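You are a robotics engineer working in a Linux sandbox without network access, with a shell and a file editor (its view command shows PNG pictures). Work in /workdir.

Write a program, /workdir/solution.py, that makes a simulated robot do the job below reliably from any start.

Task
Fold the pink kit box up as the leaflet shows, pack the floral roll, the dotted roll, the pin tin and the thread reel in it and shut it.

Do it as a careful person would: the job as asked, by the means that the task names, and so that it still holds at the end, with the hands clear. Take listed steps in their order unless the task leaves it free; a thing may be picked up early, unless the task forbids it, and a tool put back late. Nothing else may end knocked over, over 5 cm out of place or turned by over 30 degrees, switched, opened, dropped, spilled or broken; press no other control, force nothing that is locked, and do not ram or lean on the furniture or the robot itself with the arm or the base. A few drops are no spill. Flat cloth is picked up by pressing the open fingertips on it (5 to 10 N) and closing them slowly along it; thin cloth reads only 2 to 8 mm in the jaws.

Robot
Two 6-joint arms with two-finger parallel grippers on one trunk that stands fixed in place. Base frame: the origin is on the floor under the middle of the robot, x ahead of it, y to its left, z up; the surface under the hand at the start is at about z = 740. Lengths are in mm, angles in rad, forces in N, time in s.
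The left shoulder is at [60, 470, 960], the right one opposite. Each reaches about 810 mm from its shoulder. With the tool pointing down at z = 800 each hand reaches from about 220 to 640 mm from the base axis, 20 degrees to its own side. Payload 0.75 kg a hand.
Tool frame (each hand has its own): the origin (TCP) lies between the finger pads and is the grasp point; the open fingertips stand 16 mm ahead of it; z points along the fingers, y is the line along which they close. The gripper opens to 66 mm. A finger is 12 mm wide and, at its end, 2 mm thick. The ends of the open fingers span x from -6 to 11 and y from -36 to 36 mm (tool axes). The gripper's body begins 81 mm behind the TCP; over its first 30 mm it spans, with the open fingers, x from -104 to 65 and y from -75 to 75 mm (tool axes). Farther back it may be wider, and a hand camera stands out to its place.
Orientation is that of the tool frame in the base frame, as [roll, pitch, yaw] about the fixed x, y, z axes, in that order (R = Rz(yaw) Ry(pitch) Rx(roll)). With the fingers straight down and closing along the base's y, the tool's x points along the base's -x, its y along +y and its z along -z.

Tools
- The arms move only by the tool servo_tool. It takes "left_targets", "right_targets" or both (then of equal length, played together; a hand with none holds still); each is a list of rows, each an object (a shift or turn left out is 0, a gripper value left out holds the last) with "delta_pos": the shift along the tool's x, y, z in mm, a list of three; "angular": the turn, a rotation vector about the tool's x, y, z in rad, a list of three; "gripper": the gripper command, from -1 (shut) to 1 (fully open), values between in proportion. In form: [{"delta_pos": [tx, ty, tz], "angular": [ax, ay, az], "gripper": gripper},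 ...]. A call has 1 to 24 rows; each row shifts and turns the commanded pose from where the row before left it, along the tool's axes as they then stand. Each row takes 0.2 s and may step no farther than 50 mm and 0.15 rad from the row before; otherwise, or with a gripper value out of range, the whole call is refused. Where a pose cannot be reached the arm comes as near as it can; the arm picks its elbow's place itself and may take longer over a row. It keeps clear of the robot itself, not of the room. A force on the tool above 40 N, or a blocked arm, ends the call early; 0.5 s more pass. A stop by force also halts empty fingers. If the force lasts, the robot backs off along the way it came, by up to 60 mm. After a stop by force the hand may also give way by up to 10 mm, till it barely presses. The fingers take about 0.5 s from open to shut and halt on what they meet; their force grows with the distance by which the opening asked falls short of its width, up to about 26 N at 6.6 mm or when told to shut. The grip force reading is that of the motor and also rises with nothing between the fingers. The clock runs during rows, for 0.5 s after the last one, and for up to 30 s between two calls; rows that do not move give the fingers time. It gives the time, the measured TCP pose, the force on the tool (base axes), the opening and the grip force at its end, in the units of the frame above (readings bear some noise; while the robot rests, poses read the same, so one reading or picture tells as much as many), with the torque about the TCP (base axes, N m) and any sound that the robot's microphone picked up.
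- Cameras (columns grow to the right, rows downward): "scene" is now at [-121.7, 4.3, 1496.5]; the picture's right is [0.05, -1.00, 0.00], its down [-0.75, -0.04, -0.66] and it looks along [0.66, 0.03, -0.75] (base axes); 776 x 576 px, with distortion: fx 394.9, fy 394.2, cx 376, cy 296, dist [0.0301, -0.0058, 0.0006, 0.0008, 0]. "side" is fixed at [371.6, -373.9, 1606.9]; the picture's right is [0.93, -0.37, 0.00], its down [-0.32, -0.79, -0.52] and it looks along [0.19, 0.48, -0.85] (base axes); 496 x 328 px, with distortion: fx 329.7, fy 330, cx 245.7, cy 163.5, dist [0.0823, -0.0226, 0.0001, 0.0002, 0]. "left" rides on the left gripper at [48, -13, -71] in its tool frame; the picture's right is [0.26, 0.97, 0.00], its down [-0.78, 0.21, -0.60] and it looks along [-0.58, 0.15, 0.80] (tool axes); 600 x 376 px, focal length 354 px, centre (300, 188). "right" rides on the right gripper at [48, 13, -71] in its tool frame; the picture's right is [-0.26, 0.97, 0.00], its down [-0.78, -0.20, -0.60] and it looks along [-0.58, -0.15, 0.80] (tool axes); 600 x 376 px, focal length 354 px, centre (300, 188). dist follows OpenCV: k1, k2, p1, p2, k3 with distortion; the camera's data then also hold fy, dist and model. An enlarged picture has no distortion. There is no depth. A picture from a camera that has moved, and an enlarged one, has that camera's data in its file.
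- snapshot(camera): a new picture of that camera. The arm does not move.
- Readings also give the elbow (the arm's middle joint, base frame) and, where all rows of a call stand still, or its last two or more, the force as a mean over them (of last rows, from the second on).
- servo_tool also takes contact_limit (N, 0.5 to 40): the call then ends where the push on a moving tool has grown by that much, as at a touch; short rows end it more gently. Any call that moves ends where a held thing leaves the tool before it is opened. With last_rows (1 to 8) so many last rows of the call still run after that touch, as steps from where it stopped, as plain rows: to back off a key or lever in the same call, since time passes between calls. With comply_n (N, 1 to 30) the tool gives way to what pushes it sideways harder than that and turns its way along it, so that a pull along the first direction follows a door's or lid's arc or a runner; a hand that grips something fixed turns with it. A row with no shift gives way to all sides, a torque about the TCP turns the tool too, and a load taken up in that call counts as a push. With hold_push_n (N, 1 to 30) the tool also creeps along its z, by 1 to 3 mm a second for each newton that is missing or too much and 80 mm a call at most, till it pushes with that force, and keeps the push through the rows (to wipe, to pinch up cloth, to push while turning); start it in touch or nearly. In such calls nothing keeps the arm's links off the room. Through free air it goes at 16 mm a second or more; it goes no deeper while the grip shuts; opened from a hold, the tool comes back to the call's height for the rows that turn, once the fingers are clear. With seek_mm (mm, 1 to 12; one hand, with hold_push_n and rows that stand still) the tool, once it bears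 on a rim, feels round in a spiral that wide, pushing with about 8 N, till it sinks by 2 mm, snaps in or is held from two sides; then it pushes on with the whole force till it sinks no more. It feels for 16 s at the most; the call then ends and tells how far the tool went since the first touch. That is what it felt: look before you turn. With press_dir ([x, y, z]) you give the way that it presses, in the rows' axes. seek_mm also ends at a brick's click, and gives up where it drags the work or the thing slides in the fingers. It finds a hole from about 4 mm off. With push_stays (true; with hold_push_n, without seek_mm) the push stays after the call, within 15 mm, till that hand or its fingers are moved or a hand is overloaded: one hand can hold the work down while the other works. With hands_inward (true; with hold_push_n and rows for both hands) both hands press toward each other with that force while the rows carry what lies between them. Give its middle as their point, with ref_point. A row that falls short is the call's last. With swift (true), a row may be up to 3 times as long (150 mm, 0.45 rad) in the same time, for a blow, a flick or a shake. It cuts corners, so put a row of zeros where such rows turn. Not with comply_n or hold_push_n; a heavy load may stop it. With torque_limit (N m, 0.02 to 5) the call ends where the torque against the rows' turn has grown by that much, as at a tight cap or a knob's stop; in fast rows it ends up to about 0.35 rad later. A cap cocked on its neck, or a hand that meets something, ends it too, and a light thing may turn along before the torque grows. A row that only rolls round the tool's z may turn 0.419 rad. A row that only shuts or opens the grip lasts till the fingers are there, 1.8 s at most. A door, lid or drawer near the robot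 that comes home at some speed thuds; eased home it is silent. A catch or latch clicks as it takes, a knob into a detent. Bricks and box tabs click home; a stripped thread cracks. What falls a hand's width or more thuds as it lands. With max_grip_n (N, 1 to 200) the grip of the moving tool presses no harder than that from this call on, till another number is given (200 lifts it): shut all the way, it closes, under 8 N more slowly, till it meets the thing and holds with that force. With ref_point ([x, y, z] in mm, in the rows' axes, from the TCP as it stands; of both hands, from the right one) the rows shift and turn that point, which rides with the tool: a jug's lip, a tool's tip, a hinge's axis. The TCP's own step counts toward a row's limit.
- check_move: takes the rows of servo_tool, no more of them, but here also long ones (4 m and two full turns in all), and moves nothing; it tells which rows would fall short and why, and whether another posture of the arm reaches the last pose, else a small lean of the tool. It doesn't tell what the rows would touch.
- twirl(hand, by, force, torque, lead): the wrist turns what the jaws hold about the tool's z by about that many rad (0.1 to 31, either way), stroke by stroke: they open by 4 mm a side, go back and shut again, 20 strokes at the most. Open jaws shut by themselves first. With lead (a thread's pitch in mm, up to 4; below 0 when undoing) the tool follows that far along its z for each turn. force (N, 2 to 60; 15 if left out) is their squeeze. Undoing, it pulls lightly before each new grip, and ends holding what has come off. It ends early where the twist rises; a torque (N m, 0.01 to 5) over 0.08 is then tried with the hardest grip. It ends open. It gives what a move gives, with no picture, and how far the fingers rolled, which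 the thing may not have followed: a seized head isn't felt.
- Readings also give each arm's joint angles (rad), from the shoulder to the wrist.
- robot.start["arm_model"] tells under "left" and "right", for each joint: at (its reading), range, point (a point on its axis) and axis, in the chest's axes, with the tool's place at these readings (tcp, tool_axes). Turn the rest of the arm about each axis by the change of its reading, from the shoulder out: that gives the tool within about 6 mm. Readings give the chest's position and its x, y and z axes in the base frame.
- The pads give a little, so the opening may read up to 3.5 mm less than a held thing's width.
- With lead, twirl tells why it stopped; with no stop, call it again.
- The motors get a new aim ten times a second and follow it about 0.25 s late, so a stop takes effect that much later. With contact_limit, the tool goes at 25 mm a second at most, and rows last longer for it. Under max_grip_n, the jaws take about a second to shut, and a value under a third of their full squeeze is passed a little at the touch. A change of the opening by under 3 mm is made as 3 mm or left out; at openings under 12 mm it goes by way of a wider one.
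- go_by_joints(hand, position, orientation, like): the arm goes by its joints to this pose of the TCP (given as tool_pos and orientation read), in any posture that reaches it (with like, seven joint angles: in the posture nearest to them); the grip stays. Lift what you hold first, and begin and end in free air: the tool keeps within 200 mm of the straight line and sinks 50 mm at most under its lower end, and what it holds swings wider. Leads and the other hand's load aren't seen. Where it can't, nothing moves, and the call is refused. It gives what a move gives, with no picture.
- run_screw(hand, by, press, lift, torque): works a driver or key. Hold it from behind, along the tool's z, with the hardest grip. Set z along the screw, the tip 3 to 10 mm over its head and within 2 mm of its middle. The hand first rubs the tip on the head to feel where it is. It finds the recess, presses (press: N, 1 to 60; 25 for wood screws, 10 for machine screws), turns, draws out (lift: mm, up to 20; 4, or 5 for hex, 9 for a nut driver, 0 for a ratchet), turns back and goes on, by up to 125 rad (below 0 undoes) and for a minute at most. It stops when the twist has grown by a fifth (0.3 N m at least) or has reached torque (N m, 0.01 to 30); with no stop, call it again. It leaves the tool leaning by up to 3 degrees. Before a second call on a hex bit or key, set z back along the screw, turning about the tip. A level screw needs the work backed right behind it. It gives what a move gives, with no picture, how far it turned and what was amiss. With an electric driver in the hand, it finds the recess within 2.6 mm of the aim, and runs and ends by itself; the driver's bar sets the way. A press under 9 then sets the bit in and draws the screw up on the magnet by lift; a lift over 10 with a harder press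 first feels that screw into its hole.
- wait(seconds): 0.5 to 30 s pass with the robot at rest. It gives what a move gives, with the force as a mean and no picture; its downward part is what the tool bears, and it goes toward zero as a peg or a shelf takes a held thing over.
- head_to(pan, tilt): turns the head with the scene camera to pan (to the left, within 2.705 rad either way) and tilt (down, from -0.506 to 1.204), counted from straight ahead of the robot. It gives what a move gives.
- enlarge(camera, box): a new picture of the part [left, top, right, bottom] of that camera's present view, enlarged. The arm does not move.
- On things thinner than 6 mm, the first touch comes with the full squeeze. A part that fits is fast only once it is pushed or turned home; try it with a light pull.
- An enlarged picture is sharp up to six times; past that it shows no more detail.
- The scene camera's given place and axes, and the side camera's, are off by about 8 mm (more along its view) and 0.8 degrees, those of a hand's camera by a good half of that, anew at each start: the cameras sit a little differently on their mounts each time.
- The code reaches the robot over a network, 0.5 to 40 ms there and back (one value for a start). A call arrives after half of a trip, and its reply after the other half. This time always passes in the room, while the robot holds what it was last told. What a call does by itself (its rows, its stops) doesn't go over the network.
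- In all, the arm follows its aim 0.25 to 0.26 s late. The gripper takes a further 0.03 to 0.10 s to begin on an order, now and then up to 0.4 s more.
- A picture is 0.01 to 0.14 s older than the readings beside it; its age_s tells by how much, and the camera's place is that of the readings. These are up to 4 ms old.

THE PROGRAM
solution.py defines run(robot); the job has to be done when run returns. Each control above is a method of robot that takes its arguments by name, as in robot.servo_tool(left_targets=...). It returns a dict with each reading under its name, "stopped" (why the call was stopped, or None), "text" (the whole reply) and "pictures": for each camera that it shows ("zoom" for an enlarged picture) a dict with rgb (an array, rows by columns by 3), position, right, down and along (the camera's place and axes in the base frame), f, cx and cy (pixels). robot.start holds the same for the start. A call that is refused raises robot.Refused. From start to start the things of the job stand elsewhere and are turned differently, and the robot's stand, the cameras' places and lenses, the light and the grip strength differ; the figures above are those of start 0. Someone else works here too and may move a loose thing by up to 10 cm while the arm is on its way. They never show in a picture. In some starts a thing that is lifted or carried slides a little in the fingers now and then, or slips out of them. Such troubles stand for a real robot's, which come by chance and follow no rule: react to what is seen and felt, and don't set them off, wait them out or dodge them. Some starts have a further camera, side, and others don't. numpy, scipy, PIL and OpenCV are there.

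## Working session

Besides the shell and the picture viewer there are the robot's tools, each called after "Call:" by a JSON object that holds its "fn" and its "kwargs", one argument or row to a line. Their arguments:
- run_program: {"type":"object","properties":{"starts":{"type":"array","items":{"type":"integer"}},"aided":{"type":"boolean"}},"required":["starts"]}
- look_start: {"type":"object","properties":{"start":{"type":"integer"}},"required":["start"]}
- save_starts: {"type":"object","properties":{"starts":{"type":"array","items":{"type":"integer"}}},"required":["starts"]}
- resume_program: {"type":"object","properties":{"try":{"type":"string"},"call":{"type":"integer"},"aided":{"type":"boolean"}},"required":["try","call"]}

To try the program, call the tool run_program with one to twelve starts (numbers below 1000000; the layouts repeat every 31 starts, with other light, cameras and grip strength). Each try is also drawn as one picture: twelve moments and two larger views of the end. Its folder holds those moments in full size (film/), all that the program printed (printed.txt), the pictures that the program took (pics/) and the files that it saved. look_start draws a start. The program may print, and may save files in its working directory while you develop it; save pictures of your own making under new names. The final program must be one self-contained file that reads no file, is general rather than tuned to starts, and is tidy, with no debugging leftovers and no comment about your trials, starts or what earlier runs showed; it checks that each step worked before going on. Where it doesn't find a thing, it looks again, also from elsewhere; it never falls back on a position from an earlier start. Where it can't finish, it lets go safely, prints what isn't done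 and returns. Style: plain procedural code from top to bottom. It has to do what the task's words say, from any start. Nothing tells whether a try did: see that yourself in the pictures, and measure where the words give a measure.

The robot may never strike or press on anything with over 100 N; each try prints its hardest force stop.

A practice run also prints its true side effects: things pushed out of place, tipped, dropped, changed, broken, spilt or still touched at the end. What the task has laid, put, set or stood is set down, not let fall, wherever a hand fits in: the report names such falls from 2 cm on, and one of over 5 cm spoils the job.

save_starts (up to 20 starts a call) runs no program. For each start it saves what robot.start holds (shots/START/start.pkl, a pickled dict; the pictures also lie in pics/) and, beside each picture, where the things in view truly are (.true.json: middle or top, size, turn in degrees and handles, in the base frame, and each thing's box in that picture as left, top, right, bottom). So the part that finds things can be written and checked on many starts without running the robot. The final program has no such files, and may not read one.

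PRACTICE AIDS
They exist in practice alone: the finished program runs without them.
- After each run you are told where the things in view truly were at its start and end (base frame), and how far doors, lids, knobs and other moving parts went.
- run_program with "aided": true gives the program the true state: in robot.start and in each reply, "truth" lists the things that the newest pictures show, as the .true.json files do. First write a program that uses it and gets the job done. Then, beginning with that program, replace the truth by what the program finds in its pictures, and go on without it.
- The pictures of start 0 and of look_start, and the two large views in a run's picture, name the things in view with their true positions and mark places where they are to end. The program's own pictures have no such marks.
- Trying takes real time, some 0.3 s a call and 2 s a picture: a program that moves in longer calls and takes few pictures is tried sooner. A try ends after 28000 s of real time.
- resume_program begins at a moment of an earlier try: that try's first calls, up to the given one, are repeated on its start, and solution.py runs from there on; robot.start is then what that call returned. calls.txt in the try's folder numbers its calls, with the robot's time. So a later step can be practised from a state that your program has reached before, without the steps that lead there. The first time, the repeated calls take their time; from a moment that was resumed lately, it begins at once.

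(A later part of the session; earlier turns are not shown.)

```bash
cd /workdir/src; cat e_fold.py
```

```text
# ---------------------------------------------------------------- folding with one hand

PRESS = 21.         # N with which the inner fingertip holds the card down
TILT = 44.          # how far the hand tips in one stroke, at most


def inner_tip(side, w, t):
    return TIP - [0, side * (w / 2 + (2.5 if t > 0 else 0)), 0]


def stance(side, foot, az, t, w, press=0., pull=0., width=None):
    """The hand stands on its inner fingertip at foot. The other finger is w further out toward az, raised by the tilt t."""
    at = foot - heading(az) * (2.5 if t > 0 else 0)
    return touch(at, down(az - 90 * side, t, az), -press * UP - pull * heading(az), width, inner_tip(side, w, t))


def footing(h, side, az, t):
    """Where the inner fingertip stands."""
    p, R = pose(h)
    return p + R @ inner_tip(side, opening(h), t) + heading(az) * (2.5 if t > 0 else 0)


def reach_of(name):
    """From a panel's crease to its outer edge; the wall top counts with the inner wall."""
    _, pivot, out, outline = PANELS[name]
    return 50.8 if name == 'wall top' else np.max((np.array(outline) - pivot) @ out)


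def choose_foot(h, name, inside, stances, shunned=()):
    """Where along a crease to stand, so far inside it, and on which finger, for a list of tilts and openings."""
    _, (u, v), (du, dv), _ = PANELS[name]
    az, spread, options = azimuth(along(du, dv)), 25 if 'side' in name or 'flap' in name else 11, []
    for k in range(-2, 3):
        foot = spot(u - du * inside + dv * k * spread, v - dv * inside - du * k * spread, CARD)
        for side in (1, -1):
            poses = [stance(side, foot, az, t, w) for t, w in stances]
            cost = strain(h, poses + [raised(poses[-1], 60)]) + abs(k) / 5 + list(shunned).count(k) / 2
            options.append((cost + IMPOSSIBLE * (foot[0] < S.near + 5 and S.near > 255), k, side, foot, az))
    return min(options, key=lambda x: x[0])


def stand_on(h, side, foot, az, t, w):
    """Bring the inner fingertip down on the card; gives where it stands."""
    travel(h, stance(side, foot + 62 * UP, az, t, w), 95, w)
    go(h, stance(side, foot + 5 * UP, az, t, w), 16, 1)
    trim(h)
    play({h: [stance(side, foot + 2 * UP, az, t, w), stance(side, foot, az, t, w, 6), stance(side, foot, az, t, w, 11)]}, 1)
    S.trim[h][2] = 0
    height = footing(h, side, az, t)[2]
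    if height > foot[2] + 8:
        raise Stopped('the fingertip stands too high')
    return np.r_[foot[:2], height]


def grazing_tilt(h, side, foot, az, w):
    """The tilt at which the outer fingertip all but touches the table, felt by standing on that finger."""
    tip, at, R = TIP + [0, side * (w / 2 + 2.5), 0], foot + heading(az) * (w + 2.5), down(az - 90 * side, -6, az)
    play({h: [touch(at + UP, R, tip=tip)] + [touch(at - CARD * UP, R, -f * UP, tip=tip) for f in (6, 11)]}, 1)
    p, R = pose(h)
    tilt = -deg(np.arcsin((foot[2] - (p + R @ tip)[2] - .4) / (w + 2.5)))
    debug('   grazing %.1f' % tilt)  #D
    return np.clip(tilt, -4.5, -.5)


def bear_down(h, side, foot, az, t, w):
    """Load the inner fingertip. Gives the force to ask for, so that the arm reads as it should."""
    play({h: [stance(side, foot, az, t, w, press) for press in (8, PRESS)]}, 2)
    debug('   bears %.0f' % S.r[h + '_force'][2])  #D
    return PRESS + np.clip(PRESS + 7 - S.r[h + '_force'][2], -5, 9)


def step_off(h, side, foot, az, t):
    """Open the jaws, take the load off and rise to where the hand's camera looks down along the crease."""
    S.trim[h] = np.zeros(3)
    path = [stance(side, foot, az, t, w, PRESS, 0, w) for w in ramp(opening(h), 65.5, 6)]
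    path += [stance(side, foot, az, t, 65.5, press) for press in (8, 0)]
    path += [stance(side, foot + z * UP - heading(az) * x, az, t, 65.5) for x, z in ((0, 4), (3, 11), (8, 27), (10, 48))]
    lookouts = [stance(side, foot + 105 * UP - heading(az) * 10, az, tilt, 65.5) for tilt in (8, 20, t)]
    lookout = min(lookouts, key=lambda x: strain(h, [x]) >= IMPOSSIBLE)
    play({h: path + line(path[-1], lookout, 25)}, 1, max_grip_n=200)


def edge_from_foot(length, d, a, t):
    """A panel's outer edge at the angle a, from the inner fingertip d inside its crease: along the jaws, and up the fingers."""
    a, t = rad(a), rad(t)
    x, z = length * np.cos(a) + 1.5 * np.sin(a) + d, length * np.sin(a) - 1.5 * np.cos(a) - 1.5
    return x * np.cos(t) + z * np.sin(t), z * np.cos(t) - x * np.sin(t)


def stroke(h, name, goal, hold, shunned):
    """Fold a panel further up, to the angle goal at most.

    One fingertip holds the card down inside the crease. The other finger bites on the panel's edge and lifts it as
    the hand tips. A panel that is steep enough is then pushed on by the jaws till it lies against that finger."""
    length, a = reach_of(name), max(0, S.ang[name])
    steep = a > 36 and goal > 112
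    top = min(TILT, goal - 93) if steep else TILT
    d = min(58.5 - length * np.cos(rad(a)), 14 if a < 20 else 22)
    w = edge_from_foot(length, d, a, -3)[0]
    wide = min(65.5, w + 6)
    level = -2.2 if a < 6 else -1.7
    def lift(d):
        angles, depth = np.arange(0, 135, .5), edge_from_foot(length, d, a, level)[1]
        way = [(t, angles[np.argmin(abs(edge_from_foot(length, d, angles, t)[1] - depth) + 99 * (angles > t + 75))])
               for t in ramp(level + 2, top, 3.5)]
        return [(t, edge_from_foot(length, d, x, t)[0]) for k, (t, x) in enumerate(way) if k < 6 or x <= goal]
    cost, k, side, foot, az = choose_foot(h, name, d, [(level, wide)] + lift(d)[::-4][::-1], shunned)
    debug('stroke', name, 'from %.0f goal %.0f cost %.1f at %d' % (a, goal, cost, k))  #D
    shunned.append(k)
    if cost >= IMPOSSIBLE:
        raise Stopped('the %s is out of reach' % name)
    foot = stand_on(h, side, foot, az, 0 if a < 3 else level, wide)
    if a < 3:
        level = grazing_tilt(h, side, foot, az, wide)
    press = bear_down(h, side, foot, az, level, wide)
    at = lambda t, w, width=None: stance(side, foot, az, t, w, press, 5 if a < 12 else 3, width)
    play({h: [at(level, wide), at(level, w, w - 5)]}, 4, max_grip_n=7)
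    show(h, 'bite %.1f' % w, side, foot, az)  #D
    d += np.clip(opening(h) - w, -4, 3)
    way = lift(d)
    if a < 12:
        w = min(opening(h), w + 3)
        play({h: [at(level + t, w, w - 9) for t in (0, 0, .4, .8, 1.3, 2)]}, 1, max_grip_n=14)
        play({h: [at(t, w) for t, w in way[:5]]})
        show(h, 'lift', side, foot, az)  #D
        if S.r[h + '_gripper_force'] > 3:
            play({h: [at(t, w, w - 10) for t, w in way[5:]]}, 1, max_grip_n=11)
    else:
        if steep:
            way += [(top, w) for w in ramp(way[-1][1], edge_from_foot(length, d, top + 84, top)[0], 3)]
        play({h: [at(t, w, max(12, w - 7)) for t, w in way]}, 1, max_grip_n=10)
    show(h, 'top %.1f' % way[-1][1], side, foot, az)  #D
    if hold and (steep or S.r[h + '_gripper_force'] > 3):
        call('wait', seconds=hold)
    peek(name)  #D
    t = deg(np.arcsin(aimed(h)[1][:, 2] @ heading(az)))
    step_off(h, side, np.r_[footing(h, side, az, t)[:2], foot[2]], az, t)


def fold_over(h, name, goal, hold, shunned):
    """Fold a steep panel right over. The inner fingertip stands beyond its reach; the outer one leads it down."""
    length, a = reach_of(name), S.ang[name]
    d = min(length + 5, 61 - length * np.cos(rad(a)))
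    arc = [(d + 28 * np.cos(x) + 1.5 * np.sin(x), 28 * np.sin(x) - 1.5 * np.cos(x) - 2.5) for x in rad(ramp(72, goal, 6))]
    way = through([(0, 65), (azimuth(arc[0]), min(65, np.hypot(*arc[0]) + max(0, 85 - a) / 4))], [5, 4])
    way += [(azimuth(tip), np.hypot(*tip)) for tip in arc[1:]]
    cost, k, side, foot, az = choose_foot(h, name, d, way[::3], shunned)
    debug('fold over', name, 'from %.0f goal %.0f cost %.1f at %d' % (a, goal, cost, k))  #D
    shunned.append(k)
    if cost >= IMPOSSIBLE:
        raise Stopped('the %s is out of reach' % name)
    foot = stand_on(h, side, foot, az, 0, 65.5)
    press = bear_down(h, side, foot, az, 0, 65.5)
    at = lambda t, w, width=None: stance(side, foot, az, t, w, press, 0, width)
    play({h: [at(t, w, w - 2) for t, w in way]}, 2, max_grip_n=200)
    show(h, 'over', side, foot, az)  #D
    call('wait', seconds=hold)
    peek(name)  #D
    play({h: [at(t, w, w) for t, w in way[:np.argmax([t for t, _ in way]) - 1:-2]]})
    step_off(h, side, foot, az, 33)


def raise_panel(name, least, best):
    """Work a side, a wing or the flap up with the left hand till it stays at the angle least or more; best is the aim."""
    shunned = []
    for _ in range(12):
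        a = S.ang[name]
        if a >= least:
            return
        if name not in SIDES:
            bring_to_station(20)
        goal = best / S.keep
        if 'wing' in name and a >= 47:
            goal = min(goal, 172)
            done = attempt(fold_over, 'left', name, goal, 10, shunned)
        else:
            goal = min(goal, TILT + 93)
            done = attempt(stroke, 'left', name, goal + 14 * ('flap' in name), 10 * (a > 36 and 'flap' not in name), shunned)
        look({name: (max(0, a - 12), min(130, a + 70))}, ['left'])
        if S.ang[name] > a + 10:
            shunned.clear()
        if done and a > 36 and S.ang[name] > max(a + 10, 62) and 'flap' not in name:
            S.keep = np.clip(S.ang[name] / goal, .5, .85)
    if S.ang[name] < least - 8:
        raise Unfinished('the %s would not stay up' % name)


# ---------------------------------------------------------------- sliding the box

def side_grip(name, v, r, lean, flip, angle=None, box=None):
    """The jaws across a raised side, r from its crease; the fingers lean along the wall."""
    F, t = placed(name, {name: angle or S.ang[name]}, box)
    s = PANELS[name][2][0]
    z, y = F @ [-s * np.cos(rad(lean)), np.sin(rad(lean)), 0], flip * F[:, 2]
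    return touch(t + F @ [s * (101.5 + r), v, 0], np.stack([np.cross(y, z), y, z], 1))


def grip_card(h, above, goal):
    """Come down round a standing panel and shut the jaws on it."""
    travel(h, above, width=36)
    go(h, goal, 14, 1)
    trim(h)
    jaws(h, 0, 4, max_grip_n=200)
    debug('   card %.1f' % opening(h), pose(h)[0] - aimed(h)[0])  #D
    if not .7 < opening(h) < 7:
        raise Stopped('no card between the fingers')


def slides(station):
    """Ways for the box to a station, as lists of places: straight, or with a turn where there is room, whole or half."""
    start, middle = S.box, lambda yaw: rz(yaw)[:2, :2] @ [0, 63]
    for turn in {-start[2], -start[2] + 2 * np.pi * np.sign(start[2]) * (abs(start[2]) > 2.4)}:
        goal = np.r_[station, start[2] + turn]
        yield 0, [start, goal]
        for at in np.mgrid[320:481:40, 120:401:40].reshape(2, -1).T:
            spin = [np.r_[at - middle(yaw), yaw] for yaw in np.linspace(start[2], goal[2], 7)]
            yield 0, [start] + spin + [goal]
            if abs(turn) > .7:
                yield 1500, [start] + spin[:4]


def slide_is_clear(boxes):
    """Whether the box stays on the table and off the things and the leaflet."""
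    things = np.vstack([solid(name, place, [.5], 1.25) for name, place in S.things.items()])
    flat, (front, right, left) = np.vstack([x[3] for x in PANELS.values()]), S.leaflet
    risks = []
    for box in boxes:
        x, y = (flat @ rz(box[2])[:2, :2].T + box[:2]).T
        touched = panel_at(((things - [*box[:2], 0]) @ rz(box[2]))[:, :2]) > 0
        risks.append([touched.sum(), np.max((x - front + 15) * (y > right) * (y < left)), S.near + 45 - x.mean(), S.near + 30 - box[0]])
    return np.all(risks <= np.maximum(risks[0], 0))


def slide_box(station):
    """Take a raised side by its faces and slide the box toward a station."""
    ways = sorted(((extra + norm(np.diff(way, axis=0) * [1, 1, 60]).sum(), way) for extra, way in slides(station)), key=lambda x: x[0])
    grips = [(name, v, lean, flip) for name in SIDES if S.ang[name] > 55 for v in (0, 45, -45) for lean in (0, -20) for flip in (1, -1)]
    options = []
    for length, way in ways:
        boxes = through(way, [20, 20, .075])
        if len(options) < 12 and slide_is_clear(boxes):
            poses = lambda name, v, lean, flip: [side_grip(name, v, 24, lean, flip, box=box) for box in boxes[:-1:4] + boxes[-1:]]
            cost, grip = min((strain('left', poses(*grip)) + abs(grip[1]) / 90 - grip[2] / 30, grip) for grip in grips)
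            options += [(cost + length / 200, grip, boxes)] * int(cost < IMPOSSIBLE)
    if not options:
        raise Unfinished('there is no way to slide the box to where both hands reach it')
    cost, (name, v, lean, flip), boxes = min(options, key=lambda x: x[0])
    debug('slide cost %.1f' % cost, name, v, lean, flip, len(boxes), boxes[len(boxes) // 2], boxes[-1])  #D
    grip_card('left', side_grip(name, v, 62, lean, flip), side_grip(name, v, 24, lean, flip))
    path = [side_grip(name, v, 24, lean, flip, box=box) for box in boxes]
    try:
        play({'left': path}, 2)
    finally:
        p, R = aimed('left')
        S.box = boxes[np.argmin([norm(x[0] - p) + 50 * norm(logv(R.T @ x[1])) for x in path])]
    jaws('left', 45)
    play({'left': [side_grip(name, v, r, lean, flip) for r in (35, 55, 85, 120)]}, 1)


def bring_to_station(slack=18, aside=0):
    """See that the box lies square to the robot where both hands reach it, or so far to the left, with the table clear."""
    station = S.station + [0, aside]
    for _ in range(6):
        S.box[2] = wrap(S.box[2])
        if norm(S.box[:2] - station) < slack and abs(S.box[2]) < rad(slack / 3):
            return
        clear_station()
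        attempt(slide_box, station)
        look({name: (S.ang[name] - 14, S.ang[name] + 14) for name in SIDES if S.ang[name] > 55}, ['left'])
        park()
    raise Unfinished('the box could not be brought to where both hands reach it')


def fold_sides():
    """Raise the side that is easier to reach, then the other; the box can be slid by a raised side."""
    S.station = np.array([np.clip(S.near + 102, 400, 408), 60.])
    def effort(name):
        cost, _, _, foot, _ = choose_foot('left', name, 14, [(-3, 65), (20, 55), (TILT, 50)])
        return cost + abs(norm(foot[:2] - shoulder('left')[:2]) - 380) / 100
    first, second = sorted(SIDES, key=effort)
    raise_panel(first, 68, 86)
    checkpoint('side1')  #D
    debug('effort', effort(first), effort(second))  #D
    if effort(second) > 3.2:
        bring_to_station(30, 170)
    raise_panel(second, 68, 86)
    checkpoint('side2')  #D
    clear_station()
    bring_to_station(9)
```

```bash
cd /workdir/src; cat f_two.py y_run.py z_dbg.py x4.py mk.py
```

```text
# ---------------------------------------------------------------- the ears

def clamp_side(h, name, v, leans, force=18., flips=(1, -1)):
    """Hold a raised side by its faces and press it on the table."""
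    cost, lean, flip = min((strain(h, [side_grip(name, v, r, lean, flip) for r in (20, 62)]) + k / 2, lean, flip)
                           for k, lean in enumerate(leans) for flip in flips)
    debug('clamp', name, 'cost %.1f' % cost, lean, flip)  #D
    p, R = side_grip(name, v, 20, lean, flip)[:2]
    grip_card(h, side_grip(name, v, 62, lean, flip), (p, R))
    play({h: [touch(p + R @ TIP, R, -f * UP) for f in np.linspace(0, force, 4)]}, 1)
    return lambda angle: side_grip(name, v, 20, lean, flip, angle)[:2]


def ear_path(name, R, angles):
    """The shut fingers lead an ear round its crease."""
    _, (u, v), (_, out), _ = PANELS[name]
    finger = np.array([[x * (5 + .34 * s), y * (2.55 + .42 * s), -s] for x in (1, -1) for y in (1, -1) for s in (0, 20)]) @ R.T
    path = []
    for a in angles:
        F, t = placed(name, {name: a})
        path.append(touch(t + F @ [np.sign(u) * 126.5, v + out * 33, -CARD / 2 - np.max(finger @ F[:, 2])], R, 2 * F[:, 2]))
    return path


def sweep_ear(h, name, goal):
    """Lead an ear round to the angle goal, let the crease set, and come away."""
    start, az = S.ang[name] - 28, azimuth(spot(*PANELS[name][1]) - shoulder(h))
    def cost(R):
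        path = ear_path(name, R, np.linspace(start, goal, 6))
        return strain(h, path + [raised(path[3], 70)]) + 3 * (1 + R[2, 2]) + max(0, 60 - gap(h, path)) / 10
    R = min((down(az + yaw, lean, az + sway) for yaw in (0, 30, -30, 60, -60, 90, -90)
             for lean, sway in ((0, 0), (10, 0), (20, 0), (30, 0), (20, 30 * -SIGN[h]), (30, 30 * -SIGN[h]))), key=cost)
    debug('ear', name, 'goal %.0f cost %.1f lean %.0f' % (goal, cost(R), deg(np.arccos(-R[2, 2]))))  #D
    travel(h, ear_path(name, R, [start])[0], width=0, still=1)
    trim(h)
    play({h: ear_path(name, R, ramp(start, goal, 9))}, 1)
    call('wait', seconds=10)
    peek(name)  #D
    path = ear_path(name, R, ramp(goal, goal * S.keep - 14, 10))
    above = raised(path[-1], 60)
    play({h: path + line(path[-1], above, 20) + line(above, (above[0] + along(0, 50 * SIGN[h], 25), R))})


def fold_ear(name, least, best):
    """One hand holds the side, the other turns its ear in."""
    h, side = 'left' if 'back' in name else 'right', PANELS[name][0]
    clamp_side(other(h), side, *((-55, (42, 48)) if h == 'left' else (15, (-25, -32))))
    goal = best / S.keep - (4 if h == 'left' else 10)
    for _ in range(3):
        if S.ang[name] < least:
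            sweep_ear(h, name, min(goal, 160))
            S.ang[name] = best
            look({name: (0, 125)}, HANDS)
            goal += np.clip(best - S.ang[name], 0, 10) * (S.ang[name] > 55)
    lift_off(other(h), 70, 36)


def fold_ears():
    calibrate('right', 4)
    for name, best in (('left back ear', 89), ('right back ear', 91), ('right front ear', 89), ('left front ear', 89)):
        for _ in range(4):
            if S.ang[name] < 78 and not attempt(fold_ear, name, 78, best):
                park()
                look({name: (0, 125), PANELS[name][0]: (55, 110)})
                bring_to_station()
        if S.ang[name] < 70:
            raise Unfinished('the %s would not stay in' % name)
        if name.endswith('right back ear'):
            park('right')


# ---------------------------------------------------------------- the front

FRONT = ('front wall', 'wall top', 'inner wall')


def straddle(v, z, lean, w, finger, force=(0, 0), width=None):
    """The right hand with its jaws along v, w apart. One finger (+1 inner, -1 outer) has its tip at v, z."""
    yaw = deg(S.box[2])
    R = rotv(along(rad(lean), 0)) @ down(yaw, np.interp(lean, [6, 28], [30, 0]), yaw)
    return touch(spot(0, v, z), R, along(0, *force), width, TIP + [0, finger * w / 2, 0])


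def hold_base():
    """The left hand presses the box's floor on the table."""
    az = deg(S.box[2]) - 100
    R, at = down(az + 45, 40, az), spot(0, 48, CARD + 3.2)
    travel('left', touch(at + 8 * UP, R), 120, 0, 1)
    trim('left')
    play({'left': [touch(at + 3 * UP, R)] + [touch(at, R, -f * UP) for f in np.linspace(0, 21, 5)]}, 1)


def scoop_front():
    """The right hand's outer finger goes under the front's lifted edge and scoops it up till the front wall stands."""
    hold_base()
    way = [(-184, 2.5, 38, 0), (-165, 2.5, 38, 1), (-157, 18, 38, 1), (-142, 36, 36, 1), (-118, 44, 32, 3), (-95, 44, 29, 5), (-81, 41, 28, 5)]
    travel('right', straddle(-184, 11, 38, 65, -1), width=66, still=1)
    trim('right')
    play({'right': [straddle(v, z, lean, 65, -1, (f, 0)) for v, z, lean, f in through(way, [6, 5, 5])]}, 1)
    call('wait', seconds=6)
    peek('front wall')  #D
    back = [(-80, 41, 28), (-120, 50, 30), (-175, 72, 35), (-195, 80, 35)]
    play({'right': [straddle(v, z, lean, 65, -1) for v, z, lean in through(back, [9, 9, 5])]})
    lift_off('left', 100)


def roll_step(wall, roll, lean, radius, squeeze):
    """The inner fingertip on the inner wall, which is rolled over by an angle; the outer finger backs the front wall."""
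    top = min(66, roll / 2)
    angles = dict(zip(FRONT, (wall, top, roll - top)))
    F, t = placed('inner wall', angles, np.zeros(3))
    tip, normal = (t + F @ [0, -128.4 - radius, -CARD / 2])[1:], F[1:, 2]
    F, t = placed('front wall', angles, np.zeros(3))
    corner, face = (t + F @ [0, -123, -CARD / 2])[1:], F[1:, 2]
    out, up = -heading(lean)[:2], heading(lean + 90)[:2]
    tip = tip + out * 2.5 * (normal @ out < 0)
    w = min(56, max((corner - tip) @ face / (out @ face), (corner - tip) @ (out - .11 * up))) if roll > 50 else 56
    force = normal * np.interp(roll, [15, 30, 120], [50, 150, 250]) / radius
    return straddle(tip[0], tip[1] - TABLE, lean, w, 1, (max(force[0], 0), force[1]), w - squeeze)


def pinch(lean, w=10, width=None):
    """The right hand's jaws low down round the double wall."""
    return straddle(-78.5, 15, lean, w, -1, (2, 0), width)


def roll_in():
    """The left hand holds a side upright, as a stop for the front wall. The right rolls the inner wall over and pinches it in."""
    h, wall, roll = 'right', S.ang['front wall'], S.ang['wall top'] + S.ang['inner wall']
    grip = clamp_side('left', 'right side', 20, (-28,), 21, (1,))
    play({'left': [touch(p + R @ TIP, R, along(-3, 0, -21)) for p, R in map(grip, ramp(S.ang['right side'], 94, 4))]}, 1)
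    way = [(89, 60, 35, 35, 0), (89, 90, 35, 36, 0), (89, 120, 25, 36, 2), (89, 150, 5, 35, 3)]
    if roll < 60:
        way = [(wall - 12, roll, 35, 30, 0), (89, max(20, roll), 35, 32, 0)] + way
        first = roll_step(*way[0])
        path = line((first[0] + along(0, -22, 0), first[1]), first, 8)
    else:
        way = [(89, min(roll, 115), 32, 36, 0)] + way[2:]
        path = [straddle(v, 26, 42, 65, -1, (6 * (v > -100), 0), 65) for v in ramp(-150, -79, 6)]
        path += line(path[-1], roll_step(*way[0]), 4, path[-1][2])
    travel(h, path[0], width=path[0][3] or 56, still=1)
    trim(h)
    play({h: path + [roll_step(*x) for x in through(way, [5, 8, 5, 5])]}, 1, max_grip_n=200)
    note(h, 'rolled')  #D
    play({h: [pinch(lean, 26) for lean in (0, -5)]}, 1)
    play({h: [pinch(lean, w, w - 8) for lean, w in ((-3, 22), (0, 18), (2, 15), (2, 8))]}, 2)
    for _ in range(4):
        note(h, 'pinched')  #D
        if opening(h) < 11:
            return
        play({h: [pinch(lean, opening(h)) for lean in (-3, -7, -2, 3, 7)]}, 2)
    raise Stopped('the inner wall sticks')


def on_wall_top(v, z, force=0):
    """The left hand's shut fingers over the wall top, beside the right hand; their lower edge ends at v, z."""
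    yaw = deg(S.box[2])
    return touch(spot(82, v, z), down(yaw + 78, 43, yaw - 102), -force * UP, 0, TIP - [5, 0, 0])


def lock_front():
    """The left hand presses on the wall top while the right eases its pinch, till the tabs click into their slots."""
    S.clicks = 0
    roll_in()
    lift_off('left', 45, 36)
    p, R = pose('right')
    S.box[:2] += (along(0, 1) * (along(0, 1) @ (p + R @ TIP - spot(0, -73.2))))[:2]
    S.trim['left'] = np.zeros(3)
    play({'left': line(aimed('left'), on_wall_top(-68, 62), 25) + [on_wall_top(-68, 62)] * 2}, 1)
    trim('left')
    for v in (-68, -70.5, -66):
        play({'left': [on_wall_top(v, 54)] + [on_wall_top(v, 47, force) for force in (4, 12, 20, 26)]}, 1)
        note('left', 'pressed')  #D
        play({'right': [pinch(-4)]}, 1)
        for force in (14, 6):
            play({'right': [pinch(-4)]}, 3, max_grip_n=force)
        note('right', 'eased')  #D
        if not S.clicks:
            jaws('right', 0, 3, max_grip_n=200)
        play({'left': [on_wall_top(v, 47, force) for force in (16, 6, 0)] + [on_wall_top(v, 58)]})
        if S.clicks:
            break
        play({'right': [pinch(2)]}, 1)
    go('left', (aimed('left')[0] + along(0, 20, 30), aimed('left')[1]))
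    go('left', (aimed('left')[0] + along(-20, 150, 30), aimed('left')[1]))
    play({'right': [pinch(0, 10, 40)]}, 2, max_grip_n=200)
    play({'right': [straddle(-73, z, 0, 0, 1) for z in (25, 45, 70, 100)]})


def look_at_front(ranges, hands=('right',)):
    look(dict(zip(FRONT, ranges)), hands)
    return [S.ang[name] for name in FRONT]


def fold_front():
    """Lift the front's edge, scoop the front wall up, and roll the inner wall in till its tabs click."""
    bring_to_station()
    shunned = []
    for _ in range(16):
        wall, top, inner = (S.ang[name] for name in FRONT)
        if wall > 82 and top + inner > 168:
            return park()
        if wall > 30:
            checkpoint('raised%d' % _)  #D
            S.ang.update(zip(FRONT, (90, 85, 95) if attempt(lock_front) and S.clicks else (55, 42, 60)))
            S.bent |= set(SIDES)
            look_at_front([(30, 100), (0, 110), (0, 110)])
        elif 51 * np.sin(rad(wall + top)) + 45 * np.sin(rad(wall)) + 44 * np.sin(rad(inner)) > 3.5:
            attempt(scoop_front)
            look_at_front([(0, 90), (0, 40), (0, 30)])
        else:
            park('left')
            attempt(stroke, 'right', 'wall top', 32, 8, shunned)
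            S.bent |= set(FRONT)
            look({'wall top': (0, 24)}, ['right'])
        bring_to_station(24)
    raise Unfinished('the front wall would not lock')


def fold_wings():
    """The wings must stand in past upright. The flap stays half open, so that it will press on the front wall."""
    for name in ('left lid wing', 'right lid wing'):
        raise_panel(name, 92, 100)
    raise_panel('lid flap', 44, 54)
    park()


# ---------------------------------------------------------------- the job

def begin(robot):
    S.robot, S.r, S.clicks, S.carrying = robot, robot.start, 0, False
    S.cal, S.knowledge = np.zeros(30), np.diag(DOUBT ** -2.)
    S.box, S.ang, S.bent = np.array([400., 250., 0.]), dict.fromkeys(NAMES, 0.), set()
    S.keep = .6         # the share of a fold that the card keeps when it is let go
    S.leaflet, S.things = (np.inf, 0., 0.), {}
    S.adrift = set()    # the hands whose commanded pose fell short of what they were told
    S.cmd, S.aim, S.way, S.wrench, S.trim, S.seat = {}, {}, {}, {}, {}, {}
    for h in HANDS:
        (p, R), picture = pose(h), robot.start['pictures'][h]
        S.seat[h] = R.T @ (picture['position'] - p), R.T @ axes_of(picture)
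    take_over()


STEPS = [(survey, 'finding the box'), (fold_sides, 'raising the sides'), (fold_ears, 'turning the ears in'),
         (fold_front, 'folding the front wall'), (fold_wings, "folding the lid's wings and flap"),
         (pack, 'packing the things'), (shut_lid, 'shutting the lid')]


def run(robot):
    begin(robot)
    for k, (work, _) in enumerate(STEPS):
        try:
            work()
            checkpoint(work.__name__)  #D
        except (Unfinished, Stopped) as why:
            back_off()
            print('Gave up, as %s. Not done: %s.' % (why, ', '.join(text for _, text in STEPS[k:])))
            return
    print('The box is folded, packed and shut.')


import pickle, time, sys
np.set_printoptions(precision=1, suppress=True, linewidth=180)
G = SimpleNamespace(calls=0, truth={}, looks=0, said={}, t0=time.time(), dry=False)
def debug(*a):
    with open('log.txt', 'a') as f: print(*a, file=f)
def listen(name, r):
    G.calls += 1
    if r.get('truth') and r.get('pictures'):
        if name == 'enlarge': G.truth = {}
        G.truth.update({t['name'].replace('pink kit box ', ''): t for t in r['truth']})
    if r.get('heard'): debug('  HEARD', r['heard'])
    for l in r.get('text', '').splitlines():
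        key = re.sub(r'[-0-9.]+', '', l)[:60]
        if not re.match(r'(left|right)(_| joints)|clock|chest|head|heard', l) and name in ('servo_tool', 'go_by_joints') and G.said.setdefault(key, 0) < 2:
            G.said[key] += 1; debug('  TEXT c%d' % G.calls, l[:230])
def audit(paths): pass
def short(k): return k.replace('left ', 'L').replace('right ', 'R').replace('front ear', 'fe').replace('back ear', 'be').replace('lid wing', 'wg').replace('inner wall', 'inner').replace('front wall', 'front').replace('back wall', 'back').replace('wall top', 'top').replace('lid flap', 'flap')
def compare(moved):
    T = G.truth; b = T.get('pink kit box')
    s = 'c%d t%.0f box %.0f %.0f %.1f' % (G.calls, S.r.get('clock', 0), *S.box[:2], deg(S.box[2]))
    if b: s += ' (%+.0f %+.0f %+.0f)' % (*(S.box[:2] - b['centre'][:2]), deg(wrap(S.box[2] - rad(b['yaw']))))
    for k in NAMES:
        t = T.get(k, {}).get('now'); bad = bool(t is not None and abs(t - S.ang[k]) > 3)
        if k in moved or bad: s += ' %s=%.0f' % (short(k), S.ang[k]) + ('' if t is None else '(%.0f%s)' % (t, '!' * bad))
    debug('  ' + s)
def state(): return {k: v for k, v in vars(S).items() if k not in ('robot', 'r', 'scene')}
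def slim(v):
    return SimpleNamespace(**{k: (x.astype('f2') if k in ('red', 'blue', 'light', 'flush', 'pink') else x) for k, x in vars(v).items()})
def record(views, moved, reaches):
    G.looks += 1
    if RECORD: pickle.dump(dict(S=state(), views=[slim(v) for v in views], moved=moved, reaches=reaches, truth=G.truth), open('look%03d_%d.pkl' % (G.looks, G.calls), 'wb'))
def keep(name, view): pickle.dump(dict(S=state(), view=slim(view), truth=G.truth), open('%s_%d.pkl' % (name, G.calls), 'wb'))
def checkpoint(name):
    d = state(); d['scene'] = SimpleNamespace(**{k: x for k, x in vars(S.scene).items() if np.size(x) < 1000}); d['calls'] = G.calls; d['clock'] = S.r.get('clock', 0)
    pickle.dump(d, open('ck_%s.pkl' % name, 'wb'))
    debug('== %s done: call %d, clock %.0f, real %.0f |' % (name, G.calls, S.r.get('clock', 0), time.time() - G.t0), ' '.join('%s=%.0f' % (short(k), a) for k, a in S.ang.items() if abs(a) > 1))
BLOBS = []
def restore(robot):
    import base64, zlib
    ds = [pickle.loads(zlib.decompress(base64.b64decode(b))) for b in BLOBS]
    d = min(ds, key=lambda d: abs(d['clock'] - robot.start.get('clock', d['clock'])))
    G.calls = d.pop('calls'); d.setdefault('adrift', set()); vars(S).update(d); S.robot = robot; S.r = robot.start
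    if 'left_tool_pos' not in S.r: call('wait', seconds=.5)
RECORD = 1
PEEK = 1
def true_thing(name, x):
    t = G.truth.get(name)
    return '(%+.0f %+.0f %+.0f z%.0f tilt %s)' % (*(x[:2] - t['centre'][:2]), (x[2] - t['yaw']) % 180 - 90, t['centre'][2], t['tilt']) if t else ''
def boxed(p): return (p - spot(0, 0)) @ rz(S.box[2])
def show(h, tag, side, foot, az):
    p, R = pose(h); out = heading(az); t = deg(np.arcsin(R[:, 2] @ out)); I = footing(h, side, az, t) - foot; f = -np.array(S.r[h + '_force'])
    debug('   %s | t%.1f w%.1f g%.0f l%.0f z%.0f I(%.1f %.1f) foot %.1f' % (tag, t, opening(h), S.r[h + '_gripper_force'], -f @ out, -f[2], I @ out, I[2], foot[2] - 743))
def peek(name):
    if not PEEK or not S.robot.start.get('truth'): return
    F, t = placed(name); c = t + F[:, :2] @ PANELS[name][1]
    px = project(S.scene, c); a = 95 * S.scene.focal[0] / norm(c - S.scene.p)
    call('enlarge', camera='scene', box=[int(max(0, px[0] - 1.35 * a)), int(max(0, px[1] - a)), int(px[0] + 1.35 * a), int(px[1] + a)])
    debug('     peek c%d' % G.calls, ' '.join('%s=%.0f' % (short(k), t['now']) for k, t in sorted(G.truth.items()) if abs(t.get('now', 0)) > .9))
def note(h, tag):
    p, R = pose(h); debug('   %s w%.1f g%.0f F' % (tag, opening(h), S.r[h + '_gripper_force']), np.array(S.r[h + '_force']), 'off', p - aimed(h)[0], 'tip', boxed(p + R @ TIP))
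    peek('wall top' if S.ang['lid flap'] < 20 else 'lid flap')
def guarded(f):
    def g(robot):
        import traceback
        try: f(robot)
        except Exception: debug(traceback.format_exc()[-900:]); print('CRASH')
    return g


def run(robot):
    restore(robot)
    take_over()
    S.station[0] = min(S.station[0], S.box[0] + 5)
    for work, _ in STEPS[FROM:]:
        work()
        checkpoint(work.__name__)
        S.station[0] = 402
"""mk.py [extra.py] [ck.pkl] [final]  -> ../solution.py"""
import sys,glob,base64,zlib,ast,re
final='final' in sys.argv
files=sorted(glob.glob('/workdir/src/[a-y]_*.py'))+([] if final else ['/workdir/src/z_dbg.py'])+[a for a in sys.argv[1:] if a.endswith('.py')]
src=''.join(open(f).read() for f in files)
if final: src=''.join(l for l in src.splitlines(True) if not l.rstrip().endswith('#D')).rstrip()+'\n'
if not final: src+='run=guarded(run)\n'
for a in sys.argv[1:]:
    if a.endswith('.pkl'): src+='BLOBS.append(%r)\n'%base64.b64encode(zlib.compress(open(a,'rb').read()))
    if '=' in a: src+=a+'\n'
ast.parse(src); open('/workdir/src/built.py' if 'lib' in sys.argv else '/workdir/solution.py','w').write(src)
```

```bash
cd /workdir/src; cat d_things.py g_lid.py
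```

```text
# ---------------------------------------------------------------- the things

# Width, length, height, and the place in the box. A thing's place is its x, y and the azimuth of its length.
THINGS = {'floral roll': (36, 100, 28, (57, 4)), 'dotted roll': (36, 100, 28, (-57, 4)),
          'pin tin': (40, 58, 20, (0, -15)), 'thread reel': (32, 32, 34, (0, 42))}
LEANS = [(lean, sway) for lean in range(0, 46, 5) for sway in (0, 7, -7, 13, -13)]


def solid(name, place, levels=(.02, .2, .5, .8, .98), scale=1.):
    """Points round a thing, at some shares of its height."""
    width, length, height, _ = THINGS[name]
    ring = np.array([heading(az)[:2] for az in range(0, 360, 15)])
    ring, points = np.sign(ring) * abs(ring) ** (1 if width == length else .3) * scale, []
    for level in levels:
        rounding = 13 * ('roll' in name) * (1 - np.sqrt(1 - (2 * level - 1) ** 2))
        outline = ring * (np.array([length, width]) / 2 - rounding) @ rz(rad(place[2]))[:2, :2].T + place[:2]
        points.append(np.c_[outline, np.full(len(ring), TABLE + height * level)])
    return np.vstack(points)


def thing_colours(name, view):
    """The pixels with the colour that only this thing has, and those that may belong to it besides."""
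    red, blue = view.red, view.blue
    own, also = {
        'floral roll': lambda: ((blue - red > .3) & (blue > .15), (blue - red > .14) | (abs(red - .14) < .07) & (abs(blue + .2) < .1)),
        'dotted roll': lambda: ((blue < -.62) & (red > .08) & (red < .42), (red > .08) & (blue < -.25) & (blue < -1.7 * red)),
        'pin tin': lambda: ((red < -.22) & (blue < .05), (red < -.12) & (blue < .05)),
        'thread reel': lambda: (red > .85, (red > .6) | (red > .2) & (blue < -.25) & (blue > -2 * red))}[name]()
    return ndi.binary_opening(own & (view.light > 30)), own | also


def find_in(view, name):
    """A thing's place from a picture, or None: where its colour is densest, its outline is fitted to the colours."""
    width, length, height, _ = THINGS[name]
    p, level, (own, likely) = eye(view)[0], TABLE + height / 2, thing_colours(name, view)
    flatten = lambda rays: p[:2] + rays[:, :2] * (level - p[2]) / np.minimum(rays[:, 2:], -1e-3)
    points = flatten(rays_of(view, np.argwhere(own)[:, ::-1]))
    points = points[(points[:, 0] > S.near - 60) & (points[:, 0] < 720) & (abs(points[:, 1] - S.right - 590) < 590)]
    points = points[::len(points) // 400 + 1]
    if len(points) < 12:
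        return None
    middle = points[np.argmax((norm(points[:, None] - points) < length / 2).sum(1))]
    grid = np.r_[middle, level] + np.mgrid[-120:121, -120:121, :1][..., 0].transpose(1, 2, 0)
    pixels = project(view, grid)
    evidence = ndi.gaussian_filter((1.5 * sample(likely.astype('f4'), pixels) - .5) * in_frame(view, pixels), 2).astype('f4')
    def fit(az):
        shape = np.zeros((141, 141), 'f4')
        outline = (flatten(solid(name, np.r_[middle, az]) - p) - middle + 70)[:, ::-1]
        cv2.fillPoly(shape, [cv2.convexHull(np.round(outline * 8).astype('i4'))], 1, shift=3)
        match = cv2.matchTemplate(evidence, shape / shape.sum(), cv2.TM_CCORR)
        return match.max(), *(middle + np.unravel_index(match.argmax(), match.shape) - 50), az
    rough = max(map(fit, range(0, 180, 6)))[3]
    score, *place = max(map(fit, range(rough - 5, rough + 6)))
    debug('   found', name, np.array(place), 'score %.2f' % score, true_thing(name, np.array(place)))  #D
    return np.array(place) if score > .2 else None


def find_things(names):
    """Find things with the scene camera; look for those that it misses with the hands' cameras."""
    view = overview()
    keep('things', view)  #D
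    places = {name: find_in(view, name) for name in names}
    missing = lambda: [name for name in names if places[name] is None]
    if missing():
        park()
        view = overview()
        places.update({name: find_in(view, name) for name in missing()})
    lookouts = [('right', S.things[name][:2]) for name in missing() if name in S.things]
    for h, (x, y) in lookouts + [('left', S.box[:2]), ('right', (300, -150)), ('right', (480, -200)), ('left', (300, 200))]:
        if not missing():
            break
        for goal in viewpoints(h, np.array([x, y, TABLE]), 2):
            if missing() and attempt(travel, h, goal, 110, 66, 2):
                view = hand_view(h)
                places.update({name: find_in(view, name) for name in missing()})
        park(h)
    if missing():
        raise Unfinished('the %s could not be found' % missing()[0])
    S.things.update(places)


def grasp(place, az, lean, rise=0.):
    """The jaws across a thing that lies along the azimuth az. lean is how far the fingers point that way, and to its left."""
    return touch(np.r_[place[:2], TABLE + 11 + rise], rotv(rad(lean[1]) * heading(az)) @ down(az, lean[0], az))


def drawn_back(goal, distance=55):
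    return goal[0] - distance * goal[1][:, 2], goal[1]


def obstacles(name):
    """Points on the tops of the other things and on the standing parts of the box."""
    rim = rim_now([placed(x) for x in NAMES])[0]
    tops = [solid(x, S.things[x], [.6, .98], scale) for x in S.things if x != name for scale in (1, .5)]
    return np.vstack(tops + [rim[rim[:, 2] > TABLE + 8]])


def intrusion(goal, width, points):
    """How deep points reach into the hand, or into 3 mm round it."""
    x, y, z = ((points - goal[0]) @ goal[1] - TIP).T
    y, back = abs(y), -z
    finger = np.min([5 + .34 * back - abs(x), y - width / 2 + 3, width / 2 + 2.5 + .42 * back - y, back], 0)
    rail, camera = np.min([back - 88, 18 - abs(x), 76 - y], 0), np.min([back - 87 + np.minimum(x, 0) * .3, 62 - x, x + 105, 24 - y], 0)
    return max(0, np.max([finger, rail, camera]) + 3)


def picks(h, name, place, points, leans=LEANS):
    """The best way to take a thing for each lean: cost and azimuth."""
    width, length = THINGS[name][:2]
    ways = {}
    for lean in leans:
        for az in (place[2], place[2] + 180) if width < length else () if lean[1] else range(0, 360, 30):
            goal = grasp(place, az, lean)
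            cost = strain(h, [goal, drawn_back(goal), raised(goal, 60)]) + lean[0] / 25 + abs(lean[1]) / 2.5
            if cost < IMPOSSIBLE:
                cost += min(6, intrusion(goal, width + 20, points) / 2) + 4 * (intrusion(goal, 150, points) > 8)
                ways[lean] = min(ways.get(lean, (np.inf, 0)), (min(cost, IMPOSSIBLE - 1), az))
    return ways


def in_the_way(name, place, margin=0):
    """Whether a thing lies where the box and the hands need the table."""
    u, v, _ = (solid(name, place, [.5]) - [S.station[0], S.station[1], 0]).T
    return bool(np.any((v > -188 - margin) | (abs(u) < 50 + margin) & (v > -250 - margin)))


def plan_aside(name):
    """The best move of a thing to a free place out of the way, or failing that, to one that the right hand can reach."""
    place, points, plans = S.things[name], obstacles(name), []
    others = np.vstack([solid(x, S.things[x], [.5], scale) for x in S.things if x != name for scale in (1, .5)])
    spots = []
    for goal in np.mgrid[270:600:20, -420:60:20, 0:91:90].reshape(3, -1).T.astype(float):
        ring = solid(name, goal, [.5])
        if ring[:, 0].min() < S.near + 12 or ring[:, 1].min() < S.right + 15 or ring[:, 0].max() > S.leaflet[0] - 40:
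            continue
        room = norm(ring[::2, None] - others).min()
        on_box = panel_at(((solid(name, goal, [.5], 1.3) - spot(0, 0)) @ rz(S.box[2]))[:, :2]).any()
        if room > 14 and not on_box:
            cost = max(0, 35 - room) / 8 + norm(goal[:2] - place[:2]) / 200 + (goal[2] == 0) + max(0, goal[0] - 500) / 100
            spots.append((cost + 8 * in_the_way(name, goal, 12), goal))
    spots.sort(key=lambda x: x[0])
    for h in ('right', 'left'):
        for lean, (cost, az) in sorted(picks(h, name, place, points).items(), key=lambda x: x[1])[:3]:
            for extra, goal in spots if h == 'left' else [x for x in spots if not in_the_way(name, x[1], 12)]:
                goal = goal * [1, 1, -SIGN[h]]
                put = grasp(goal, goal[2], lean)
                awkward = strain(h, [put, raised(put, 60)])
                if awkward < IMPOSSIBLE and strain('right', [grasp(goal, abs(goal[2]), (30, 0))]) < IMPOSSIBLE:
                    plans.append((cost + extra + awkward + intrusion(put, 50, points) + 2 * (h == 'left'), h, az, lean, goal, 0))
                    break
        if plans:
            break
    return min(plans, key=lambda x: x[0], default=None)


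def plan_into_box(name):
    """The best move of a thing straight to its place in the box."""
    goal, points, plans = np.r_[spot(*THINGS[name][3])[:2], deg(S.box[2]) + 90], obstacles(name), []
    for lean, (cost, az) in picks('right', name, S.things[name], points, [(lean, 0) for lean in range(10, 41, 5)]).items():
        put = grasp(goal, goal[2], lean, CARD)
        awkward = strain('right', [put, raised(put, 70)])
        if awkward < IMPOSSIBLE:
            plans.append((cost + awkward + intrusion(put, THINGS[name][0] + 8, points) / 2, 'right', az, lean, goal, CARD))
    return min(plans, key=lambda x: x[0], default=None)


def take(h, name, az, lean):
    """Check from close by that a thing is still where it was seen, and grip it."""
    place, width = S.things[name], THINGS[name][0]
    goal, body = grasp(place, az, lean), solid(name, place)
    lookouts = [(goal[0] + shift, goal[1]) for shift in ([0, 0, 100], [45, 0, 100], [0, -60, 100], [0, 60, 100], [0, -110, 130], [0, 110, 130])]
    covered = lambda x: hidden(eye(S.scene)[0], body, balls(h, ik(h, *x), 60)).mean() + (strain(h, [x]) >= IMPOSSIBLE)
    travel(h, min(lookouts, key=covered), width=min(64, width + 22))
    now = find_in(scene_view(body, 70), name)
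    if now is None:
        now = find_in(hand_view(h), name)
    turn = 0 if now is None or name == 'thread reel' else (now[2] - place[2] + 90) % 180 - 90
    if now is None or norm(now[:2] - place[:2]) > 15 or abs(turn) > 15:
        raise Stopped('the %s has moved' % name)
    goal = grasp(now, az + turn, lean)
    play({h: line(aimed(h), drawn_back(goal)) + line(drawn_back(goal), goal, 16)}, 1)
    if pose(h)[0][2] - goal[0][2] > 9:
        raise Stopped('something is under the fingers')
    trim(h)
    jaws(h, 0, 6, max_grip_n=13)
    debug('   grip %.1f' % opening(h))  #D
    if abs(opening(h) - width + 1) > 6:
        raise Stopped('the %s is not between the fingers' % name)


def shift(name, plan):
    """Take a thing, carry it low, and set it down."""
    _, h, az, lean, goal, floor = plan
    debug('shift', name, h, 'cost %.1f az %.0f lean %s to' % (plan[0], az, lean), goal)  #D
    park(other(h))
    take(h, name, az, lean)
    width, put = opening(h), grasp(goal, goal[2], lean, floor)
    walled = floor or any(panel_at(((np.linspace(aimed(h)[0], put[0], 12) - spot(0, 0)) @ rz(S.box[2]))[:, :2]))
    S.carrying = True
    for _ in range(3):
        try:
            travel(h, raised(put, 12), put[0][2] - TABLE + (64 if walled else 48), still=1)
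            trim(h)
            go(h, put, 5, 1)
            break
        except Stopped:
            if opening(h) < width - 8:
                raise
    S.carrying = False
    S.things[name] = goal
    debug('   let go at %.1f' % opening(h), pose(h)[0] - aimed(h)[0])  #D
    jaws(h, width + 9, 3, max_grip_n=200)
    go(h, raised(put, 75), 15)


def clear_station():
    """Move the things out of the way of the box and the hands."""
    for _ in range(16):
        find_things(list(THINGS))
        names = [name for name in THINGS if in_the_way(name, S.things[name])]
        if not names:
            return park()
        plans = [(plan, name) for name in names for plan in [plan_aside(name)] if plan]
        if not plans:
            break
        plan, name = min(plans, key=lambda x: x[0][0])
        attempt(shift, name, plan)
        park(plan[1])
    raise Unfinished('the things could not be moved out of the way')


def packed(name, tolerance):
    """Whether a thing lies inside the box, about at its place."""
    place = S.things[name]
    u, v, _ = ((solid(name, place, [.5]) - spot(0, 0)) @ rz(S.box[2])).T
    return abs(u).max() < 104 and v.min() > -72 and v.max() < 78 and norm(place[:2] - spot(*THINGS[name][3])[:2]) < tolerance


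def pack():
    """Put the things in the box, one by one, and see that each has arrived."""
    look()
    for name in THINGS:
        for tries in range(8):
            find_things([name])
            if packed(name, 15 if tries < 4 else 200):
                break
            plan = plan_into_box(name) or plan_aside(name)
            if plan:
                attempt(shift, name, plan)
                park(plan[1])
                look()
        else:
            raise Unfinished('the %s could not be put in the box' % name)


# ---------------------------------------------------------------- the lid

def flap_grip(grip, wall, lid, r=20, width=None):
    """The jaws across the lid's flap, r from its crease."""
    u, lean, flip = grip
    F, t = placed('lid flap', {'back wall': wall, 'lid': lid})
    z, y = F @ [np.sin(rad(lean)), -np.cos(rad(lean)), 0], flip * F[:, 2]
    return touch(t + F @ [u, 264.7 + r, 0], np.stack([np.cross(y, z), y, z], 1), width=width)


def lid_push(wall, lid, r, force, lean):
    """The open left hand's rear fingertip on the outside of the lid, r from its crease."""
    F, t = placed('lid', {'back wall': wall, 'lid': lid})
    yaw, tip = deg(S.box[2]), TIP + [0, 32.5 + 2.5 * (wall + lid + lean > 180), 0]
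    return touch(t + F @ [15, 121.4 + r, -CARD / 2], down(yaw, lean, yaw - 90), force * F[:, 2], 65, tip)


def corner_grip(lid, r=52, lean=None, w=None, force=3.):
    """The left hand's front fingertip on the lid, r from its crease, and its rear one behind the back wall."""
    F, t = placed('lid', {'back wall': 90, 'lid': lid}, np.zeros(3))
    _, v, z = t + F @ [0, 121.4 + r, -CARD / 2] - TABLE * UP
    if lean is None:
        lean, w = azimuth((78 - v, z - 36)), np.hypot(78 - v, z - 36)
    yaw = deg(S.box[2])
    return touch(spot(15, v, z), down(yaw, lean, yaw - 90), force * along(*F[:, 2]), w, TIP - [0, w / 2 + 1, 0])


def front_finger(v, z, lean=58, force=(0, 0)):
    """The right hand in front of the box, its shut fingers pointing at it; their upper edge ends at v, z."""
    yaw = deg(S.box[2])
    return touch(spot(-15, v, z), down(yaw, lean, yaw + 90), along(0, *force), 0, TIP + [0, 2.5, 0])


def hold_front():
    travel('right', front_finger(-58, 60), 130, 0, 1)
    trim('right')
    play({'right': [front_finger(-58, 54)] + [front_finger(-58, 51, force=(0, -f)) for f in (0, 7, 14, 21)]}, 1)


def lift_lid():
    """Lift the lid by its flap, so that it stays high enough for a finger to get under it."""
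    h, way = 'left', through([(S.ang['back wall'], S.ang['lid']), (S.ang['back wall'] + 10, 6), (58, 12)], [4, 4])
    grips = [(u, lean, flip) for u in (-20, 0, 20, -40) for lean in (0, 15, 30) for flip in (1, -1)]
    grip = min(grips, key=lambda g: strain(h, [flap_grip(g, *x) for x in way[::4]]) + g[1] / 20 + abs(g[0]) / 100)
    grip_card(h, flap_grip(grip, *way[0], 55), flap_grip(grip, *way[0]))
    play({h: [flap_grip(grip, *x) for x in way]}, 1)
    call('wait', seconds=4)
    rest = 58 * S.keep - 6, 2
    play({h: [flap_grip(grip, *x) for x in through([way[-1], rest], [6, 6])]})
    play({h: [flap_grip(grip, *rest, r, 40) for r in (20, 20, 20, 35, 55, 75)]})


def swing_lid():
    """Push the lid over from behind, then take its corner with the back wall between the fingers, half shut."""
    h, wall, lid = 'left', S.ang['back wall'], S.ang['lid']
    if wall + lid < 60:
        way = [(wall - 6, lid, 185, 0), (wall - 6, lid, 125, 0), (wall + 10, lid, 125, 2), (75, 12, 125, 2), (90, 20, 125, 2)]
    else:
        way = [(wall - 18, lid, 185, 0), (wall - 12, lid, 125, 0), (90, min(lid, 45), 125, 2)]
    way += [(90, 45, 120, 2), (90, 46, 56, 3)]
    path = [lid_push(*x, 52) for x in through(way, [5, 5, 15])] + [lid_push(*way[-1], lean) for lean in (48, 44)]
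    corner = [corner_grip(*x) for x in through([(46, 118, 38, 65), (52, 80, 30, 65), (60, 52, 23, 65), (60, 52, 36, 65)], [4, 8, 5, 15])]
    travel(h, path[0], 160 if wall + lid < 60 else 290, 65, 1)
    trim(h)
    play({h: path}, 1)
    peek('lid')  #D
    play({h: corner + [corner_grip(60)]}, 1)


def tuck_flap():
    """The right hand comes over the flap and draws it in behind the front wall; the left presses the lid home."""
    h, lag = 'right', np.clip(S.ang['back wall'] + S.ang['lid'] - 150, -8, 10)
    leave = [front_finger(-58, 51, force=(0, -10)), front_finger(-58, 51), front_finger(-75, 58), front_finger(-100, 62)]
    play({h: leave + [front_finger(*x) for x in ((-114, 80, 50), (-112, 110, 40), (-92, 118, 32), (-81, 112, 28))]}, 1)
    trim(h)
    play({'left': [corner_grip(68 - lag)]}, 1)
    peek('lid flap')  #D
    for v, z, force in ((-81, 88, (.5, -1)), (-72, 72, (3, -1)), (-64, 60, (4, -1)), (-63, 53, (5, 0))):
        goal = front_finger(v, z, 28, force)
        play({h: line(aimed(h), goal, 4, goal[2])}, 1)
        note(h, 'draw')  #D
    for lid, force in ((74, 6), (78, 10)):
        play({'left': [corner_grip(lid - lag, force=force)]}, 2)
        note(h, 'lower')  #D
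    play({h: [front_finger(v, z, 28, (f, 0)) for v, z, f in ((-63, 53, 2), (-68, 54, 0), (-82, 60, 0), (-110, 75, 0), (-140, 110, 0))]})
    press_lid()


def press_lid():
    for lid, force in ((82, 10), (86, 10), (90, 14), (90, 19)):
        play({'left': [corner_grip(lid, force=force)]}, 2)
    note('left', 'pressed')  #D
    call('wait', seconds=12)
    play({'left': [corner_grip(90, 52, 10, 65, force) for force in (12, 6, 0)]}, 1)
    lift_off('left', 190)


def close_lid():
    hold_front()
    for _ in range(3):
        if S.ang['back wall'] + S.ang['lid'] < 14:
            lift_lid()
            look({'back wall': (0, 50)}, ['left'])
    checkpoint('lifted')  #D
    swing_lid()
    S.ang.update({'back wall': 90, 'lid': 62})
    look({'lid': (40, 85)})
    checkpoint('half')  #D
    tuck_flap()
    S.ang.update({'back wall': 88, 'lid': 93, 'lid flap': 85})


def shut_lid():
    S.bent |= {'back wall', 'lid', 'lid flap'}
    for _ in range(4):
        attempt(close_lid)
        park(height=260)
        call('wait', seconds=5)
        look({'lid': (0, 104), 'back wall': (0, 100)}, ['right'])
        if S.ang['back wall'] > 80 and S.ang['back wall'] + S.ang['lid'] > 174:
            return
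    raise Unfinished('the lid would not stay shut')
```

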